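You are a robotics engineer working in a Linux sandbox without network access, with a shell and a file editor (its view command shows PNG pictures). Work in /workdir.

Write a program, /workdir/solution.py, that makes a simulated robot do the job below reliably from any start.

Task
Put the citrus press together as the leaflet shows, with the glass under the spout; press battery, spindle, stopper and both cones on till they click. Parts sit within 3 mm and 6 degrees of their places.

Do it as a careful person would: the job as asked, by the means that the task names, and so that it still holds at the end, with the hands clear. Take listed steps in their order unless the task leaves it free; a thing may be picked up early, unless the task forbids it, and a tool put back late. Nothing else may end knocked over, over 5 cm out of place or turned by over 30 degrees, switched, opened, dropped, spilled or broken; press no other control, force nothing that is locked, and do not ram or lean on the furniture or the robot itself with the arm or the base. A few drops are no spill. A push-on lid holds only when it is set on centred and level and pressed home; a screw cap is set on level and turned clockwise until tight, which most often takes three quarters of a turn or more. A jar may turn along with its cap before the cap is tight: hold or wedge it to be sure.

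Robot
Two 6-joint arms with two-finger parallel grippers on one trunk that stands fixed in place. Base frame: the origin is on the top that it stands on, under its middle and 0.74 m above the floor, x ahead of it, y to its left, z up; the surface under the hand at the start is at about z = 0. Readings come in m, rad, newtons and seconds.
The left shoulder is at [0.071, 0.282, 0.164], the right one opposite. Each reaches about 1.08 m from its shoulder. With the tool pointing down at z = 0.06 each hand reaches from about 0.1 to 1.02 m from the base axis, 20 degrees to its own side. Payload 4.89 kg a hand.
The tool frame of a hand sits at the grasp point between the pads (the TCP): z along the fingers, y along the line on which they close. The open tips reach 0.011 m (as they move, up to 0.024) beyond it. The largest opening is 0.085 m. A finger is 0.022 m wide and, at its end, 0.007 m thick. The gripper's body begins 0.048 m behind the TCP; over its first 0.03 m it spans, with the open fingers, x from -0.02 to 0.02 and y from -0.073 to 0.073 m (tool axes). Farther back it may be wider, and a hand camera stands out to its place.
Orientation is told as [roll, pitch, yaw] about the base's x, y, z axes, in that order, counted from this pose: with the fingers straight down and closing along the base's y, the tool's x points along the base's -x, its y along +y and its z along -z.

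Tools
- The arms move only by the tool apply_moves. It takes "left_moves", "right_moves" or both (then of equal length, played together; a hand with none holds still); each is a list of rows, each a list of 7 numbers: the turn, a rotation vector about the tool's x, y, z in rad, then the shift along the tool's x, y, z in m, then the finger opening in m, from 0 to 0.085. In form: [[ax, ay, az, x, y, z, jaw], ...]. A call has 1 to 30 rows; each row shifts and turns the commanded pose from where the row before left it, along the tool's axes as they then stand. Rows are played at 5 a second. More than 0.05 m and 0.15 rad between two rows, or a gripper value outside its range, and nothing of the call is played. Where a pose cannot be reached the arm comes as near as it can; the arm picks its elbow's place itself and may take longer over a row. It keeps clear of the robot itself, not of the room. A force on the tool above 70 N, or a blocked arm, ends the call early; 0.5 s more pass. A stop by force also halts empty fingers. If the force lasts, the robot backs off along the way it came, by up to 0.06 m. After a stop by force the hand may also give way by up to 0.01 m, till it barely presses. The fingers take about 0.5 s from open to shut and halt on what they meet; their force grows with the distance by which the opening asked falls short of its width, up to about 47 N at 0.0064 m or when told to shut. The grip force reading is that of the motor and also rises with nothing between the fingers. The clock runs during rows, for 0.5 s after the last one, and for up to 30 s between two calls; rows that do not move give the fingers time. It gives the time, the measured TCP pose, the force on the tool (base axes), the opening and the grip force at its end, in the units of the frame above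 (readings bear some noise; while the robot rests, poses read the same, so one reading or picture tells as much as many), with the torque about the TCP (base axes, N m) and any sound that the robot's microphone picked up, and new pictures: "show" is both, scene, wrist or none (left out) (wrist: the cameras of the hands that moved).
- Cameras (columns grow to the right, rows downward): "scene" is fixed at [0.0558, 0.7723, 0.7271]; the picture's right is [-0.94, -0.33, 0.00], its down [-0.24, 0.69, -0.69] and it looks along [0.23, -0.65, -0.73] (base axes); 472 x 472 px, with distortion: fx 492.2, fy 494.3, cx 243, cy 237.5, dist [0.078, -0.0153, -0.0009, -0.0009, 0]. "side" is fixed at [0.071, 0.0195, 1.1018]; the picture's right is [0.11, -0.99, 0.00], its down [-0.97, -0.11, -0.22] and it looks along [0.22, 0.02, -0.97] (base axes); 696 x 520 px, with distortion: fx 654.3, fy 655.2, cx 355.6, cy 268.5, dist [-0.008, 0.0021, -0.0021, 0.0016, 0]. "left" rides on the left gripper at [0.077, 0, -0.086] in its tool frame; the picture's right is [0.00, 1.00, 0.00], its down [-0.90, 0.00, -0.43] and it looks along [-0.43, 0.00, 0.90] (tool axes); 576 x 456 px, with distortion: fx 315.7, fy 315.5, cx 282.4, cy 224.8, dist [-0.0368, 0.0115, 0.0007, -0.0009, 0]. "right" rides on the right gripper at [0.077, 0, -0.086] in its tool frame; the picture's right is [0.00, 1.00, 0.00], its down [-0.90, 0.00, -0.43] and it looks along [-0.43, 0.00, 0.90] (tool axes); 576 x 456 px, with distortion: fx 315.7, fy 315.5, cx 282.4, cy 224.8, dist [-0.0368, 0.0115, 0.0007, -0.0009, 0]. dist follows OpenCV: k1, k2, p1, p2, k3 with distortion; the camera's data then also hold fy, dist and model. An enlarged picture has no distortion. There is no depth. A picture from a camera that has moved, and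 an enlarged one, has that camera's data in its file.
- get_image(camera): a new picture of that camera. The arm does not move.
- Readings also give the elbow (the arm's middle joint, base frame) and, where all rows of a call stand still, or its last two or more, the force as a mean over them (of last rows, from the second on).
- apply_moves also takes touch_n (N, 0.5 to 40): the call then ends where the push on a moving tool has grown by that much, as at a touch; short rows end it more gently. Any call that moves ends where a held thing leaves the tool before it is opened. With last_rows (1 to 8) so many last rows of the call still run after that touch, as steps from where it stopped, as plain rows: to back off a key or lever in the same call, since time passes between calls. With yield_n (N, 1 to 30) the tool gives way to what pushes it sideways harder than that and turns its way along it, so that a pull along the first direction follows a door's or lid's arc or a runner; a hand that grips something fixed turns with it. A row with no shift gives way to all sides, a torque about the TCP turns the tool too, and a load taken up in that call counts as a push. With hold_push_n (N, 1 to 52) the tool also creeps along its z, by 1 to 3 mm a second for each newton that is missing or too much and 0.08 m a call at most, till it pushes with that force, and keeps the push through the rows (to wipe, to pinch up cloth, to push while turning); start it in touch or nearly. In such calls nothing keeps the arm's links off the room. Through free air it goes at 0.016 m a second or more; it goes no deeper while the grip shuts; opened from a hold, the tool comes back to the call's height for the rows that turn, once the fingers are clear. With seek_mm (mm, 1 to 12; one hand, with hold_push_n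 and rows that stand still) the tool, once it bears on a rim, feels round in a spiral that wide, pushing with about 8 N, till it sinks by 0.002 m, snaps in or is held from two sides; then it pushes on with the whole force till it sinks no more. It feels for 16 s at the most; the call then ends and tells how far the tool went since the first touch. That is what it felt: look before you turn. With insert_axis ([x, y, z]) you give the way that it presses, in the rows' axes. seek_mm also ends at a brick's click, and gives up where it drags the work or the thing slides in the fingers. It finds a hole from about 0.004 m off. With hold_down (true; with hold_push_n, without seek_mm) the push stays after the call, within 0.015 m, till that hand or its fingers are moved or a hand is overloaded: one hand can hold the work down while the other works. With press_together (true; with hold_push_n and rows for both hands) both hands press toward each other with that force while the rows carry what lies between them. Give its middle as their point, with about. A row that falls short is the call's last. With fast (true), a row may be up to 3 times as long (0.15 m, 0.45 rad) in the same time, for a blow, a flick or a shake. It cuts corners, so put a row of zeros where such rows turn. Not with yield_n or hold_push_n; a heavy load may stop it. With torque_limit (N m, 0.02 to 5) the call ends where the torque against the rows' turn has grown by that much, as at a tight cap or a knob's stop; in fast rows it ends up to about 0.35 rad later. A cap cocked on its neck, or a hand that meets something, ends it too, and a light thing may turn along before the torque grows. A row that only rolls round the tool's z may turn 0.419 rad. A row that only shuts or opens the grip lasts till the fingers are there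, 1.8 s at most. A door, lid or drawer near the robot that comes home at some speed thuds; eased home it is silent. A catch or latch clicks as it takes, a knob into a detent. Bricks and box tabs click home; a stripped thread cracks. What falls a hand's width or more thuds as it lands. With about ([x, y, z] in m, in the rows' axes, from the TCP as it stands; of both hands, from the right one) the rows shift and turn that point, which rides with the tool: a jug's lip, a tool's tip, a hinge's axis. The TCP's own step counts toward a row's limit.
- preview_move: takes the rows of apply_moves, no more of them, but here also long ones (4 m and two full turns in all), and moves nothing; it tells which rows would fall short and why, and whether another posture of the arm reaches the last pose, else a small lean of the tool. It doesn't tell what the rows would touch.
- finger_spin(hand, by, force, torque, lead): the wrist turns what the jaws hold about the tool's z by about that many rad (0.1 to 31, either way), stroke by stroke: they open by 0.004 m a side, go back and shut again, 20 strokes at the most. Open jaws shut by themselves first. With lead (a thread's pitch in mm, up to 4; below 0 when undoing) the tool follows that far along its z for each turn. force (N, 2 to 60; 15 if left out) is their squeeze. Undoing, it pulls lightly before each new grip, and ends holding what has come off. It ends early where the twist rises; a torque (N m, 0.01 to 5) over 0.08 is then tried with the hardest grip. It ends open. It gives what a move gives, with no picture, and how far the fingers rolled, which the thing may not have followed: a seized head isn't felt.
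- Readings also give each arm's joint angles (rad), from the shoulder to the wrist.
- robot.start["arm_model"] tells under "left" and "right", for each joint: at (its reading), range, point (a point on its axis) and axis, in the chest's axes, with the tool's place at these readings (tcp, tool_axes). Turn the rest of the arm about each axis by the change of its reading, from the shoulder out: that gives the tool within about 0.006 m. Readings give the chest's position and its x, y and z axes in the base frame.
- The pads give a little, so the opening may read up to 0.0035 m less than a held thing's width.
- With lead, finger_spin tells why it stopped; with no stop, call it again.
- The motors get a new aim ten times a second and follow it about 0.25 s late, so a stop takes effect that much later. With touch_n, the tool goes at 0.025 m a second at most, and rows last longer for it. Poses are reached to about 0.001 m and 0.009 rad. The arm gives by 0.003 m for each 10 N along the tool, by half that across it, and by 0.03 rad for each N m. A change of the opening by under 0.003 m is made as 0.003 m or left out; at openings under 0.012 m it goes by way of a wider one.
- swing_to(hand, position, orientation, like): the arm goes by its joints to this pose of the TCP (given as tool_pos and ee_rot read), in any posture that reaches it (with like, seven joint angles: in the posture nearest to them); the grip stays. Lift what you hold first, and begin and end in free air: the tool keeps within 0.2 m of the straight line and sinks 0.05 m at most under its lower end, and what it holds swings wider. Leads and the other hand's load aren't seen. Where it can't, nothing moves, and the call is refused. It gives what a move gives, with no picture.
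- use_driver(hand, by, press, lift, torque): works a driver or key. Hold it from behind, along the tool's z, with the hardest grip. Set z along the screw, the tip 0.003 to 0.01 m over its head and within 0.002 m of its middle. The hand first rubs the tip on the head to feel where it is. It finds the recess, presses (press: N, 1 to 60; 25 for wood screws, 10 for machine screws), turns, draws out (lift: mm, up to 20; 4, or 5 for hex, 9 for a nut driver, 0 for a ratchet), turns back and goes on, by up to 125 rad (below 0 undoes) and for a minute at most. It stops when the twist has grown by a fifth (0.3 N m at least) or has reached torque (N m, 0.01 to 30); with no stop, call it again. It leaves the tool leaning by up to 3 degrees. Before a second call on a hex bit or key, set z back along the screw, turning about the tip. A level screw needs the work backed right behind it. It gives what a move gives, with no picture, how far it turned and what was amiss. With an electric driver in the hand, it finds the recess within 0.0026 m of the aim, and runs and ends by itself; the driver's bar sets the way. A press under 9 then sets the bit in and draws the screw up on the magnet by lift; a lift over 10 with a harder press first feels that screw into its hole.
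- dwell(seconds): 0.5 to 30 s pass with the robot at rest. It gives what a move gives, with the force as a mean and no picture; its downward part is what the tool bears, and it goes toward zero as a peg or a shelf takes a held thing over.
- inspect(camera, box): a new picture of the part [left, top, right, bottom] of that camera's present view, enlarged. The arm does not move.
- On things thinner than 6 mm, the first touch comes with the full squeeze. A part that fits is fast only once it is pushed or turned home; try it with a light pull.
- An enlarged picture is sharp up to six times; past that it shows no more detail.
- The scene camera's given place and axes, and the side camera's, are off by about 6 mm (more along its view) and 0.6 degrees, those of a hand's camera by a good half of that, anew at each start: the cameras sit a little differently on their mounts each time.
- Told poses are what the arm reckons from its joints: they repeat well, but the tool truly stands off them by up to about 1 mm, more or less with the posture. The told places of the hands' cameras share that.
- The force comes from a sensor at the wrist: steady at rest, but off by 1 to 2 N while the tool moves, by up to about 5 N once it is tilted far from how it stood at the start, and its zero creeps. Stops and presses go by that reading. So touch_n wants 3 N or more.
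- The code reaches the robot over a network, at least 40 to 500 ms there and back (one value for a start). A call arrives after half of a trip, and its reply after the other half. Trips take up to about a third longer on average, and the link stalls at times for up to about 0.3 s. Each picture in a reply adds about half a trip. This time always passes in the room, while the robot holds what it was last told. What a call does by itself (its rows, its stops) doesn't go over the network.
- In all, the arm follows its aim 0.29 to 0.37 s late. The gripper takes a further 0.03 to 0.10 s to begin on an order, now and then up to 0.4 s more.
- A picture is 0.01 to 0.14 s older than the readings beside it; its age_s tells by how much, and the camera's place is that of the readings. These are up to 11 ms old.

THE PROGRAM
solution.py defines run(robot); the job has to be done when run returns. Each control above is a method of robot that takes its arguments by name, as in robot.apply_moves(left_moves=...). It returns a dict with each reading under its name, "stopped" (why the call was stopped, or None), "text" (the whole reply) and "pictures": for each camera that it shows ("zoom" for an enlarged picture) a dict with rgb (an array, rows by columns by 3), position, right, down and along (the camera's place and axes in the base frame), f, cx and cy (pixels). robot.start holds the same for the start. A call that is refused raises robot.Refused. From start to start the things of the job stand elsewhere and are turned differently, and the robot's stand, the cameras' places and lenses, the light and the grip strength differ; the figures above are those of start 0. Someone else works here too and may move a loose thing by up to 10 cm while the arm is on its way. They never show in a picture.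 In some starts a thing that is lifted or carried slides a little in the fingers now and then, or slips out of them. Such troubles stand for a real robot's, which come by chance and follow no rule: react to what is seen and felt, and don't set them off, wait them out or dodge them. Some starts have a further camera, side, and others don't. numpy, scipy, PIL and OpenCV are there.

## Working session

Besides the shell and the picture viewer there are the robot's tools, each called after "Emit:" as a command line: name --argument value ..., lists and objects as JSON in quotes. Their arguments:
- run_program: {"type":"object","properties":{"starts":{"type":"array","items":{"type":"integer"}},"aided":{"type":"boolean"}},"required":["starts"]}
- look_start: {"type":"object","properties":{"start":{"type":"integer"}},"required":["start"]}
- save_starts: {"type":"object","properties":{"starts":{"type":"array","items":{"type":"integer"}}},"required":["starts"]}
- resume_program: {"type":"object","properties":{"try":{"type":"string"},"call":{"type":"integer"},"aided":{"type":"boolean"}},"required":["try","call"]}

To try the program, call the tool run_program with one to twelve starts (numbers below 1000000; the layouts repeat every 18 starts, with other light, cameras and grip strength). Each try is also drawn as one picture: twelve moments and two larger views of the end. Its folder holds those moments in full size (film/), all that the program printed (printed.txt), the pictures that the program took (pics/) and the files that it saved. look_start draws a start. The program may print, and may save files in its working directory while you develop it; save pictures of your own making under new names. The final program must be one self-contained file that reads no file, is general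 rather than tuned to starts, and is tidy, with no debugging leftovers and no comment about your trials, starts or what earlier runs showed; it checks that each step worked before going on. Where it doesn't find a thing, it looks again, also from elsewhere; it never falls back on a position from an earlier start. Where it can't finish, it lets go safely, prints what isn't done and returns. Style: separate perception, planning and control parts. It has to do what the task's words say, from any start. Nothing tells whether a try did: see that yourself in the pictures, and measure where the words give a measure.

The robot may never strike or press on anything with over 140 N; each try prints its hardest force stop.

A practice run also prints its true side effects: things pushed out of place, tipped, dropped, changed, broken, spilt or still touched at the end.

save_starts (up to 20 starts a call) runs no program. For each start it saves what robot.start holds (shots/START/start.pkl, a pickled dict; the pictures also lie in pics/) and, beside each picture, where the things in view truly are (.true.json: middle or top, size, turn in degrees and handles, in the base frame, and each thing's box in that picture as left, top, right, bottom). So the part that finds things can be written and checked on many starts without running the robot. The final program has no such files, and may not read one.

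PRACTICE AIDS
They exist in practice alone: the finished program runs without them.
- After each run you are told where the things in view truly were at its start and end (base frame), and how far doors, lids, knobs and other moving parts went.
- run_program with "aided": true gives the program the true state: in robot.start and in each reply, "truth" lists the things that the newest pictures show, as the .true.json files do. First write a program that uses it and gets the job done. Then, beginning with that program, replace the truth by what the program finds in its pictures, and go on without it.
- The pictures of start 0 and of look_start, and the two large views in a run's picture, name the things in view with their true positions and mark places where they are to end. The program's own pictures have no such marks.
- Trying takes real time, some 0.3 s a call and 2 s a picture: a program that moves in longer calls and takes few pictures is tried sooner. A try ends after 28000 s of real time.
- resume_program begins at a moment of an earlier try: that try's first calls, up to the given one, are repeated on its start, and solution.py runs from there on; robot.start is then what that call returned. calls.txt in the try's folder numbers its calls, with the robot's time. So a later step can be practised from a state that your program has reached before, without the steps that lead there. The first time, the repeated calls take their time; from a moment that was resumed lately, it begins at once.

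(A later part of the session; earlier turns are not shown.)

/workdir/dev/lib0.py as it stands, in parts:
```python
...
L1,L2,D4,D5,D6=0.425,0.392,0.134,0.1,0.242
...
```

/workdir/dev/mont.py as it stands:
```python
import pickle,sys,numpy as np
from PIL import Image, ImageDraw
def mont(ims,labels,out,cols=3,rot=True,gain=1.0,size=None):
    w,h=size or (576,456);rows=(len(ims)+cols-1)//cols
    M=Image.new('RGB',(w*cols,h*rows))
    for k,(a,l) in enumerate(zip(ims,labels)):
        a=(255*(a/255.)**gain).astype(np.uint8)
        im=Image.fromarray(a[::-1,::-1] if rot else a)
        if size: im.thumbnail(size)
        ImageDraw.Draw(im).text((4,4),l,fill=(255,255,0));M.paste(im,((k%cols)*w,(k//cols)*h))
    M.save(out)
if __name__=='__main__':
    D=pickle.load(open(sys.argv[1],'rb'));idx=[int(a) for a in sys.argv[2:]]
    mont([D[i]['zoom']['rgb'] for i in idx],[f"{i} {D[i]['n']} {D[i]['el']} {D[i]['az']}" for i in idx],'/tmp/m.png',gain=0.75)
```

View /tmp/m.png

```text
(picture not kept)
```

```bash
cd /workdir/dev
cat > s1_geometry.py <<'E'
import math
from dataclasses import dataclass, field

import cv2
import numpy as np
from scipy.spatial.transform import Rotation

# ======================================================================================
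# Geometry: poses and solids
# ======================================================================================

MM = 0.001
X, Y, Z = np.eye(3)
DOWN = np.diag([-1.0, 1.0, -1.0])       # tool axes with the fingers straight down
HANDS = ("left", "right")


def rot(vector):
    return cv2.Rodrigues(np.asarray(vector, float))[0]


def rotvec(matrix):
    return Rotation.from_matrix(matrix).as_rotvec()


def unit(v):
    v = np.asarray(v, float)
    return v / np.maximum(np.linalg.norm(v, axis=-1, keepdims=True), 1e-12)


def wrap(angle):
    return (angle + np.pi) % (2 * np.pi) - np.pi


def frame(position=(0, 0, 0), axes=np.eye(3)):
    pose = np.eye(4)
    pose[:3, :3], pose[:3, 3] = axes, position
    return pose


def inv(pose):
    return frame(-pose[:3, :3].T @ pose[:3, 3], pose[:3, :3].T)


def apply(pose, points):
    return np.asarray(points, float) @ pose[:3, :3].T + pose[:3, 3]


def shifted(pose, offset):
    return frame(pose[:3, 3] + offset, pose[:3, :3])


def turned(pose, vector, about):
    """The pose after a turn by a rotation vector about a point, both in the outer frame."""
    turn = rot(vector)
    return frame(about + turn @ (pose[:3, 3] - about), turn @ pose[:3, :3])


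def angle_between(a, b):
    return math.atan2(np.linalg.norm(np.cross(a, b)), np.dot(a, b))


def turn_between(a, b):
    """The shortest rotation vector that takes direction a to direction b."""
    axis = np.cross(a, b)
    if np.linalg.norm(axis) < 1e-9:
        axis = np.cross(a, X if abs(a[0]) < 0.9 else Y)
    return unit(axis) * angle_between(a, b)


def heading(vector):
    return math.atan2(vector[1], vector[0])


def gap(a, b):
    """Distance and angle between two poses."""
    return np.linalg.norm(a[:3, 3] - b[:3, 3]), np.linalg.norm(rotvec(a[:3, :3].T @ b[:3, :3]))


def between(a, b, share):
    turn = rot(share * rotvec(b[:3, :3] @ a[:3, :3].T))
    return frame(a[:3, 3] + share * (b[:3, 3] - a[:3, 3]), turn @ a[:3, :3])


def along_line(a, b, spacing):
    count = max(1, int(np.linalg.norm(b - a) / spacing))
    return a + np.outer((np.arange(count) + 0.5) / count, b - a)


def polygon_distance(points, corners):
    """Signed distance of 2D points from a closed polygon, below zero inside."""
    sides = np.roll(corners, -1, 0) - corners
    rel = points[:, None] - corners
    share = np.clip((rel * sides).sum(2) / np.maximum((sides ** 2).sum(1), 1e-12), 0, 1)
    distance = np.sqrt(((rel - share[..., None] * sides) ** 2).sum(2).min(1))
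    straddles = (rel[..., 1] < 0) != (rel[..., 1] < sides[:, 1])
    beside = (rel[..., 0] * sides[:, 1] - rel[..., 1] * sides[:, 0]) * sides[:, 1] < 0
    return np.where((straddles & beside).sum(1) % 2 == 1, -distance, distance)


class Lathe:
    """A solid of revolution about z.

    profile: its (radius, height) corners in mm, counter-clockwise. creases: the corners that
    show as a line even where they aren't on the silhouette. notch: half the angle of a gap at +x.
    """

    def __init__(self, profile, creases=(), centre=(0, 0), notch=0.0):
        self.profile = np.array(profile, float) * MM
        self.creases, self.notch = creases, notch
        self.centre = np.array([*centre, 0.0]) * MM
        self.sides = np.roll(self.profile, -1, 0) - self.profile
        self.normals = unit(self.sides[:, ::-1] * [1, -1])

    def outline(self, eye, spacing):
        """Points on the edges seen from eye: places, tangents, outward normals, silhouette flags."""
        eye = eye - self.centre
        reach, bearing = math.hypot(eye[0], eye[1]), heading(eye)
        pieces = []
        for k, (r, z) in enumerate(self.profile):
            if r <= 0:
                continue
            count = max(8, int(2 * np.pi * r / spacing))
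            angles = (np.arange(count) + 0.5) * 2 * np.pi / count
            before, after = self.normals[k - 1], self.normals[k]
            ray = np.stack([reach * np.cos(angles - bearing) - r, np.full(count, eye[2] - z)], 1)
            convex = before[0] * after[1] - before[1] * after[0] > 0
            silhouette = ((ray @ before > 0) != (ray @ after > 0)) & convex
            keep = silhouette | ((k in self.creases) & (ray @ before > 0) & (ray @ after > 0))
            out = np.stack([np.cos(angles), np.sin(angles), np.zeros(count)], 1)[keep]
            middle = unit(before + after)
            pieces.append((r * out + z * Z, np.cross(Z, out), middle[0] * out + middle[1] * Z,
                           silhouette[keep]))
        for (r, z), side, (nr, nz) in zip(self.profile, self.sides, self.normals):
            if nr < 1e-3 or np.linalg.norm(side) < spacing / 2:
                continue
            cosine = (nr * r - nz * (eye[2] - z)) / (nr * reach + 1e-12)
            for sign in (1, -1) if abs(cosine) < 1 else ():
                angle = bearing + sign * math.acos(cosine)
                out = np.array([math.cos(angle), math.sin(angle), 0])
                start, step = r * out + z * Z, side[0] * out + side[1] * Z
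                places = along_line(start, start + step, spacing)
                ones = np.ones((len(places), 1))
                pieces.append((places, ones * unit(step), ones * (nr * out + nz * Z), ones[:, 0] > 0))
        places, tangents, normals, silhouette = (np.concatenate(a) for a in zip(*pieces))
        keep = np.abs(np.arctan2(places[:, 1], places[:, 0])) >= self.notch
        return places[keep] + self.centre, tangents[keep], normals[keep], silhouette[keep]

    def hides(self, points, eye):
        start, ray = (points - self.centre)[:, None], (eye - points)[:, None]
        (r0, z0), (nr, nz) = self.profile.T, self.normals.T
        flat = np.abs(nr) < 1e-6
        p, q = nr * r0 - nz * (start[..., 2] - z0), -nz * ray[..., 2]
        a = nr ** 2 * (ray[..., :2] ** 2).sum(2) - q * q
        b = nr ** 2 * (ray[..., :2] * start[..., :2]).sum(2) - p * q
        c = nr ** 2 * (start[..., :2] ** 2).sum(2) - p * p
        disc = np.where(flat, 0.0, b * b - a * c)
        root, hidden = np.sqrt(np.maximum(disc, 0)), np.zeros(len(points), bool)
        for sign in (1, -1):
            t = (sign * root - b) / np.where(np.abs(a) < 1e-14, 1e-14, a)
            hit = start + t[..., None] * ray
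            dr, dz = np.hypot(hit[..., 0], hit[..., 1]) - r0, hit[..., 2] - z0
            share = (dr * self.sides[:, 0] + dz * self.sides[:, 1]) / (self.sides ** 2).sum(1)
            on_side = (disc >= 0) & (share >= 0) & (share <= 1) & (np.abs(dr * nr + dz * nz) < 1e-5)
            hidden |= (on_side & (t > 0) & (t < 1)).any(1)
        return hidden

    def distance(self, points):
        rel = points - self.centre
        return polygon_distance(np.stack([np.hypot(rel[:, 0], rel[:, 1]), rel[:, 2]], 1), self.profile)

    def corners(self):
        angles = np.linspace(0, 2 * np.pi, 24, endpoint=False)
        out = np.stack([np.cos(angles), np.sin(angles), 0 * angles], 1)
        return np.concatenate([r * out + z * Z for r, z in self.profile if r > 0]) + self.centre


class Prism:
    """A convex upright prism: corners in mm, counter-clockwise, between two heights."""

    def __init__(self, corners, bottom, top, creases=True):
        self.plan, self.bottom, self.top = np.array(corners, float) * MM, bottom * MM, top * MM
        self.creases = creases
        sides = np.roll(self.plan, -1, 0) - self.plan
        walls = unit(np.c_[sides[:, 1], -sides[:, 0], np.zeros(len(sides))])
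        self.normals = np.r_[walls, [Z, -Z]]
        self.offsets = np.r_[(walls[:, :2] * self.plan).sum(1), self.top, -self.bottom]

    def outline(self, eye, spacing):
        count, pieces = len(self.plan), []
        facing = self.normals @ eye > self.offsets
        for k in range(count):
            a, b = self.plan[k], self.plan[(k + 1) % count]
            for start, end, other in (((*a, self.top), (*b, self.top), count),
                                      ((*a, self.bottom), (*b, self.bottom), count + 1),
                                      ((*a, self.bottom), (*a, self.top), (k - 1) % count)):
                silhouette = facing[k] != facing[other]
                if silhouette or (self.creases and facing[k]):
                    start, end = np.array(start), np.array(end)
                    places = along_line(start, end, spacing)
                    ones = np.ones((len(places), 1))
                    pieces.append((places, ones * unit(end - start),
                                   ones * unit(self.normals[k] + self.normals[other]),
                                   np.full(len(places), silhouette)))
        return tuple(np.concatenate(a) for a in zip(*pieces))

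    def hides(self, points, eye):
        rate = (eye - points) @ self.normals.T
        t = (self.offsets - points @ self.normals.T) / np.where(np.abs(rate) < 1e-12, 1e-12, rate)
        enter, leave = np.where(rate < 0, t, 0).max(1), np.where(rate >= 0, t, 1).min(1)
        return np.maximum(enter, 0) < np.minimum(leave, 1)

    def distance(self, points):
        beyond = points @ self.normals.T - self.offsets
        side, end = beyond[:, :-2].max(1), beyond[:, -2:].max(1)
        return np.hypot(np.maximum(side, 0), np.maximum(end, 0)) + np.minimum(np.maximum(side, end), 0)

    def corners(self):
        rim = np.concatenate([np.linspace(a, b, 3, endpoint=False)
                              for a, b in zip(self.plan, np.roll(self.plan, -1, 0))])
        return np.concatenate([np.c_[rim, np.full(len(rim), z)] for z in (self.bottom, self.top)])


def box(xs, ys, zs, creases=True):
    return Prism([(xs[0], ys[0]), (xs[1], ys[0]), (xs[1], ys[1]), (xs[0], ys[1])], *zs, creases)


def cylinder(radius, bottom, top, **more):
    return Lathe([(0, bottom), (radius, bottom), (radius, top), (0, top)], **more)


class Shape:
    """A union of solids in a frame of its own."""

    def __init__(self, *solids, opaque=True):
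        self.solids, self.opaque = solids, opaque
        self.points = np.concatenate([s.corners() for s in solids])
        self.middle = (self.points.min(0) + self.points.max(0)) / 2
        self.radius = np.linalg.norm(self.points - self.middle, axis=1).max()

    def outline(self, eye, spacing):
        places, tangents, normals, silhouette = (
            np.concatenate(a) for a in zip(*(s.outline(eye, spacing) for s in self.solids)))
        keep = ~self.hides(places + 0.2 * MM * normals, eye)
        return places[keep], tangents[keep], normals[keep], silhouette[keep]

    def hides(self, points, eye):
        hidden = np.zeros(len(points), bool)
        for solid in self.solids if self.opaque else ():
            hidden |= solid.hides(points, eye)
        return hidden

    def distance(self, points):
        return np.min([s.distance(points) for s in self.solids], 0)
E
cat > meas.py <<'E'
# geometry measurement tool
import pickle,sys
from s1_geometry import *
from mont import mont
np.set_printoptions(suppress=True,linewidth=160,precision=2)
def told(p):
    R=np.stack([p['right'],p['down'],p['along']],1);U,_,V=np.linalg.svd(R);return frame(p['position'],U@V)
class V:
    def __init__(s,p,h):
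        s.rgb=p['rgb'];s.f,s.cx,s.cy=p['f'],p['cx'],p['cy'];s.told=told(p);s.h=h
        s.img=cv2.GaussianBlur(np.sqrt(s.rgb.astype(np.float32)+10),(0,0),0.8)
    def proj(s,C,P):
        Q=apply(inv(C),P);return Q[:,:2]/Q[:,2:]*s.f+[s.cx,s.cy]
def d6(v): return frame(np.array(v[:3])*MM,rot(np.array(v[3:])*0.005))
def search(v,uv,n,W):
    t=np.stack([-n[:,1],n[:,0]],1);k=np.arange(-W-1,W+1.01,0.5)
    G=uv[:,None,None]+k[None,:,None,None]*n[:,None,None]+np.arange(-3,3.1,1.5)[None,None,:,None]*t[:,None,None]
    G=G.reshape(len(uv),-1,2).astype(np.float32)
    S=cv2.remap(v.img,G[...,0],G[...,1],cv2.INTER_LINEAR,borderMode=cv2.BORDER_REPLICATE).reshape(len(uv),len(k),5,3).mean(2)
    g=np.linalg.norm(S[:,4:]-S[:,:-4],axis=2);k=k[2:-2]
    pk=np.zeros_like(g);m=(g[:,1:-1]>=g[:,:-2])&(g[:,1:-1]>g[:,2:]);pk[:,1:-1]=np.where(m,g[:,1:-1],0)
    sc=pk/(pk+0.3)*np.exp(-0.5*(k/(W/2))**2);j=np.clip(sc.argmax(1),1,len(k)-2);i=np.arange(len(uv))
    a,b,c=g[i,j-1],g[i,j],g[i,j+1];off=k[j]+0.25*np.clip((a-c)/np.minimum(a-2*b+c,-1e-6),-1,1)
    return off,pk[i,j]/(pk[i,j]+0.3)
def fit(views,build,P,free,Ws=(14,10,8,6,4,3,3,2),spacing=0.002,prior=None,perview=0.3):
    """P dict of params; build(P)->(Shape,pose); cam corrections P['cl0'..]"""
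    def cam(v,P): return v.told@d6([P.get(f'c{v.h[0]}{k}',0) for k in range(6)])
    def curves(P):
        sh,T=build(P);out=[]
        for v in views:
            C=cam(v,P);pl,ta,_,_=sh.outline(apply(inv(T),C[:3,3]),spacing);pw=apply(T,pl)
            uv=v.proj(C,pw);t=unit(v.proj(C,pw+1e-4*ta@T[:3,:3].T)-uv);out.append((uv,np.stack([-t[:,1],t[:,0]],1)))
        return out
    from scipy.spatial import cKDTree
    P0=dict(P)
    for W in Ws:
        c0=curves(P);r=[];w=[];J=[[] for _ in free];vi=[]
        for k,(v,(uv,n)) in enumerate(zip(views,c0)):
            off,ww=search(v,uv,n,W);ins=(uv>6).all(1)&(uv<[v.rgb.shape[1]-6,v.rgb.shape[0]-6]).all(1)
            r.append(off);w.append(ww*ins/(1+(off/(W/3))**2));vi.append(np.full(len(off),k))
        for j,name in enumerate(free):
            Q=dict(P);Q[name]=P.get(name,0)+0.02;c1=curves(Q)
            for (uv,n),(u1,n1) in zip(c0,c1):
                d,i=cKDTree(np.c_[u1,5*np.abs(n1)]).query(np.c_[uv,5*np.abs(n)]);J[j].append(np.where(d<1.0,((u1[i]-uv)*n).sum(1)/0.02,0))
        r=np.concatenate(r);w=np.concatenate(w);vi=np.concatenate(vi);J=np.array([np.concatenate(a) for a in J]).T
        N=np.concatenate([n for _,n in c0]);E=np.zeros((len(r),2*len(views)))
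        E[np.arange(len(r)),2*vi]=N[:,0];E[np.arange(len(r)),2*vi+1]=N[:,1];A=np.c_[J,E]
        lam=np.r_[np.full(len(free),2.0),np.full(2*len(views),1/perview**2)]
        dx=np.linalg.solve(A.T@(A*w[:,None])+np.diag(lam),A.T@(w*r))
        for j,name in enumerate(free): P[name]=P.get(name,0)+dx[j]
        for k,v in enumerate(views): v.cx+=dx[len(free)+2*k]*0;v.cy+=dx[len(free)+2*k+1]*0
    print('rms',np.sqrt((w*r*r).sum()/w.sum()).round(2),{k:round(float(P[k]),2) for k in free})
    ims=[]
    for v,(uv,n) in zip(views,curves(P)):
        im=v.rgb.copy()
        for p in uv: cv2.circle(im,(int(p[0]*8),int(p[1]*8)),6,(0,255,0),-1,cv2.LINE_AA,3)
        ims.append(im)
    return ims
def pose(P,mid=0):
    R=rot([np.radians(P.get('rx',0)),np.radians(P.get('ry',0)),0])@rot([0,0,np.radians(P.get('yaw',0))])@rot([0,np.radians(P.get('tilt',0)),0])
    return frame(np.array([P['x'],P['y'],P.get('z',0)])*MM-R@[0,0,mid*MM],R)
D=pickle.load(open('../runs/003_start8/ex1.pkl','rb'))
def views(*idx): return [V(D[i]['zoom'],D[i]['h']) for i in idx]
E
cat > m1.py <<'E'
from meas import *
def build(P):
    g=type('G',(),P)
    body=cylinder(g.R,g.foot,g.H,creases=(1,))
    rim=Lathe([(g.Ri,g.H),(g.R,g.H),(g.R,g.Ht),(g.Ri,g.Ht)],creases=(2,3),notch=0.2)
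    boss=Lathe([(g.rh,g.H),(g.rb,g.H),(g.rb,g.hb),(g.rh,g.hb)],creases=(1,3))
    tab=box((g.R,g.tx),(-g.ty,g.ty),(g.tz,g.H))
    S=[body,rim,boss,tab]
    if P.get('all'):
        S+=[box((g.bx0,g.bx1),(-g.by,g.by),(g.foot,g.bz)),Lathe([(g.ri,g.foot),(g.ro,g.foot),(g.ro,g.rz),(g.ri,g.rz)],creases=(0,1,2,3),centre=(g.rx_,0)),
          Prism([(g.x0,-g.y0),(g.x1,-g.y1),(-g.y2x,-g.y2),(g.y2x,-g.y2),(g.x3,-g.y3),(g.x4,-g.y4),(g.x4,g.y4),(g.x3,g.y3),(g.y2x,g.y2),(-g.y2x,g.y2),(g.x1,g.y1),(g.x0,g.y0)],0,g.foot,creases=False)]
    return Shape(*S),pose(P)
P=dict(x=311,y=84,z=0,yaw=-90,R=60,Ri=56.5,H=100,Ht=106,foot=12,rh=5.5,rb=12.5,hb=105,tx=69,ty=8.5,tz=94,bx0=-91,bx1=-62,by=24.5,bz=46,ri=34,ro=36,rz=15,rx_=98,x0=-98,y0=22,x1=-86,y1=42,y2x=20,y2=66,x3=120,y3=41,x4=136,y4=20)
vs=views(0,1,2,3,4,5,6,7,8,29,31,33)
cams=[f'c{h}{k}' for h in 'lr' for k in range(6)]
fit(vs,build,P,['x','y','R'],Ws=(30,24,16,12),spacing=.004)
ims=fit(vs,build,P,['x','y','yaw','R','Ri','H','rh','rb','hb','tx','ty','tz']+cams,Ws=(14,10,8,6,5,4,3,3,2),spacing=.003)
pickle.dump(P,open('/tmp/P.pkl','wb'))
mont([ims[i] for i in (0,2,4,5,8,11)],['']*6,'/tmp/m.png',gain=.8)
E
time python3 m1.py
```

```text
rms 2.38 {'x': 309.77, 'y': 86.25, 'R': 59.35}
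rms 0.64 {'x': 310.03, 'y': 86.32, 'yaw': -89.94, 'R': 60.6, 'Ri': 57.22, 'H': 101.67, 'rh': 5.63, 'rb': 12.01, 'hb': 106.62, 'tx': 68.12, 'ty': 9.18, 'tz': 95.34, 'cl0': -0.53, 'cl1': -2.2, 'cl2': -5.45, 'cl3': -3.32, 'cl4': 0.18, 'cl5': -1.63, 'cr0': 0.26, 'cr1': 0.59, 'cr2': -0.02, 'cr3': -0.24, 'cr4': -0.88, 'cr5': 0.44}
real	0m12.701s
user	0m13.636s
sys	0m0.456s
```

View /tmp/m.png

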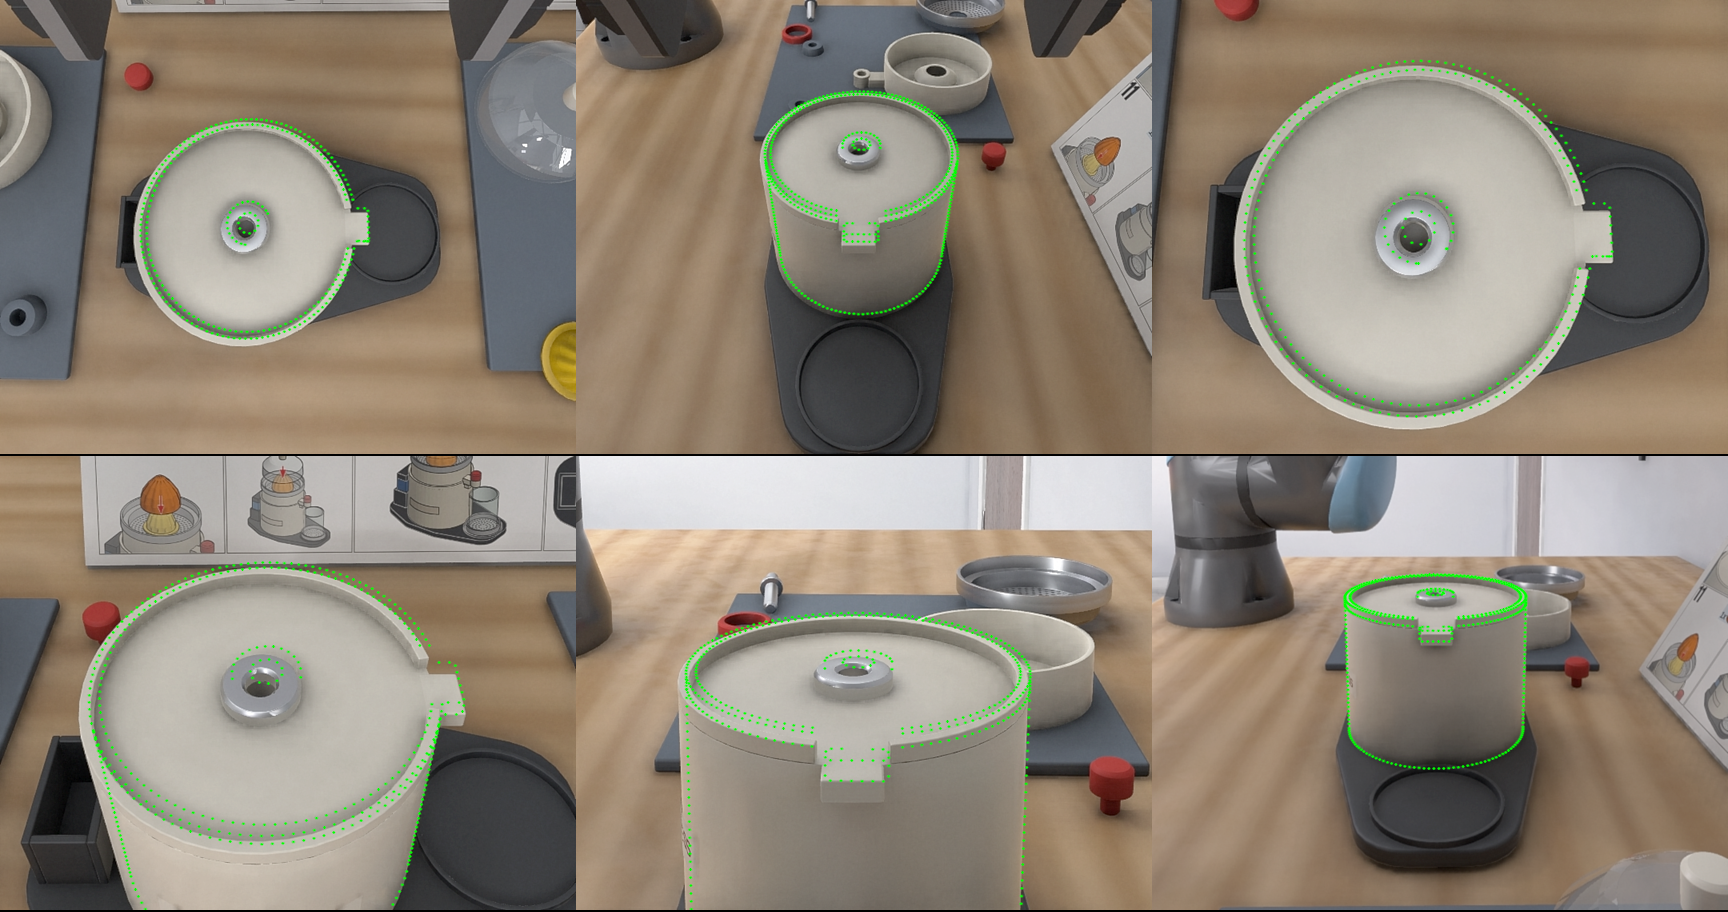

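```bash
cd /workdir/dev; cat > cal.py <<'E'
from meas import *
from scipy.optimize import least_squares
sift=cv2.SIFT_create(3000,contrastThreshold=0.015)
def feats(p):
    g=cv2.cvtColor(p['rgb'],cv2.COLOR_RGB2GRAY);k,d=sift.detectAndCompute(g,None)
    if d is None: return None
    uv=np.array([a.pt for a in k])-0.25
    K=np.array([[p['f'],0,p['cx']],[0,p.get('fy',p['f']),p['cy']],[0,0,1]])
    xy=cv2.undistortPoints(uv[:,None],K,p.get('dist',np.zeros(5)))[:,0]
    return np.c_[xy,np.ones(len(xy))],d,told(p),p['f']
res={}
for h in ('left','right'):
    F=[feats(d[k]) for d in D if d['h']==h for k in ('full','zoom')];F=[f for f in F if f is not None and len(f[0])>10]
    pairs=[];bf=cv2.BFMatcher()
    def err(A,B,a,b,fa,fb):
        ra=a@A[:3,:3].T;rb=b@B[:3,:3].T;t=B[:3,3]-A[:3,3];n=unit(np.cross(ra,rb))
        M=np.stack([ra,-rb,n],2);s=np.linalg.solve(M,np.tile(t,(len(a),1))[...,None])[...,0]
        return s[:,2]/np.hypot(s[:,0]/min(fa,600),s[:,1]/min(fb,600)),s,A[:3,3]+ra*s[:,:1]
    for i in range(len(F)):
        for j in range(i):
            a,b=F[i],F[j]
            if np.linalg.norm(a[2][:3,3]-b[2][:3,3])<0.03: continue
            m=[x[0] for x in bf.knnMatch(a[1],b[1],2) if x[0].distance<0.72*x[1].distance]
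            if len(m)<8: continue
            pa=a[0][[x.queryIdx for x in m]];pb=b[0][[x.trainIdx for x in m]]
            e,s,Pw=err(a[2],b[2],pa,pb,a[3],b[3]);ok=(abs(e)<12)&(s[:,0]>0.16)&(s[:,1]>0.16)&(Pw[:,2]>-0.02)&(Pw[:,2]<0.27)&(Pw[:,0]<0.72)&(s[:,0]<0.9)
            if ok.sum()>=8: pairs.append((a[2],b[2],pa[ok][:60],pb[ok][:60],a[3],b[3]))
    f=lambda v:np.concatenate([err(A@d6(v),B@d6(v),*r)[0] for A,B,*r in pairs])
    r=least_squares(f,np.zeros(6),loss='soft_l1',f_scale=1);r=least_squares(f,r.x,loss='cauchy',f_scale=.4)
    print(h,len(pairs),len(r.fun),np.median(abs(f(np.zeros(6)))),np.median(abs(r.fun)),r.x)
    res.update({f'c{h[0]}{k}':r.x[k] for k in range(6)})
pickle.dump(res,open('cal8.pkl','wb'))
E
time python3 cal.py
```

```text
left 342 10370 0.9522495377954336 0.25375743839926446 [-0.68  3.14  0.41 -0.85 -1.09  0.21]
right 343 9099 0.5097139045658229 0.3206964329719539 [ 1.04  1.04  0.08 -0.11 -1.17  0.39]
real	0m23.093s
user	0m36.039s
sys	0m1.593s
```

```bash
cd /workdir/dev; python3 - <<'E'
s=open('m1.py').read()
s=s[:s.index('vs=views')]+'''
P.update(pickle.load(open('cal8.pkl','rb')))
vs=views(0,1,2,3,4,5,6,7,8,29,31,33)
cams=[f'c{h}{k}' for h in 'lr' for k in range(6)]
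fit(vs,build,P,['x','y','R'],Ws=(30,24,16,12),spacing=.004)
ims=fit(vs,build,P,['x','y','yaw','R','Ri','H','Ht','rh','rb','hb','tx','ty','tz'],Ws=(14,10,8,6,5,4,3,3,2),spacing=.003)
P['all']=1
vs2=views(0,2,3,9,10,11,14,15,35,39,33)
ims2=fit(vs2,build,P,['foot','bx0','bx1','by','bz','ri','ro','rz','rx_','x0','y0','x1','y1','y2x','y2','x3','y3','x4','y4'],Ws=(20,14,10,8,6,5,4,3,3,2),spacing=.003)
pickle.dump(P,open('/tmp/P.pkl','wb'))
mont([ims[i] for i in (4,5,8)]+[ims2[i] for i in (1,3,4,5,6,7)],['']*9,'/tmp/m.png',gain=.7)
'''
open('m1.py','w').write(s)
E
time python3 m1.py
```

```text
rms 1.96 {'x': 310.41, 'y': 85.69, 'R': 60.19}
rms 0.49 {'x': 310.37, 'y': 86.78, 'yaw': -90.13, 'R': 60.85, 'Ri': 56.91, 'H': 99.61, 'Ht': 105.18, 'rh': 6.19, 'rb': 12.84, 'hb': 105.34, 'tx': 69.76, 'ty': 9.0, 'tz': 92.94}
rms 0.55 {'foot': 11.57, 'bx0': -89.91, 'bx1': -60.4, 'by': 23.74, 'bz': 43.28, 'ri': 35.05, 'ro': 35.11, 'rz': 14.64, 'rx_': 99.48, 'x0': -95.58, 'y0': 23.09, 'x1': -86.36, 'y1': 38.58, 'y2x': 31.02, 'y2': 65.19, 'x3': 122.37, 'y3': 41.67, 'x4': 137.24, 'y4': 23.47}
real	0m25.461s
user	0m27.633s
sys	0m0.297s
```

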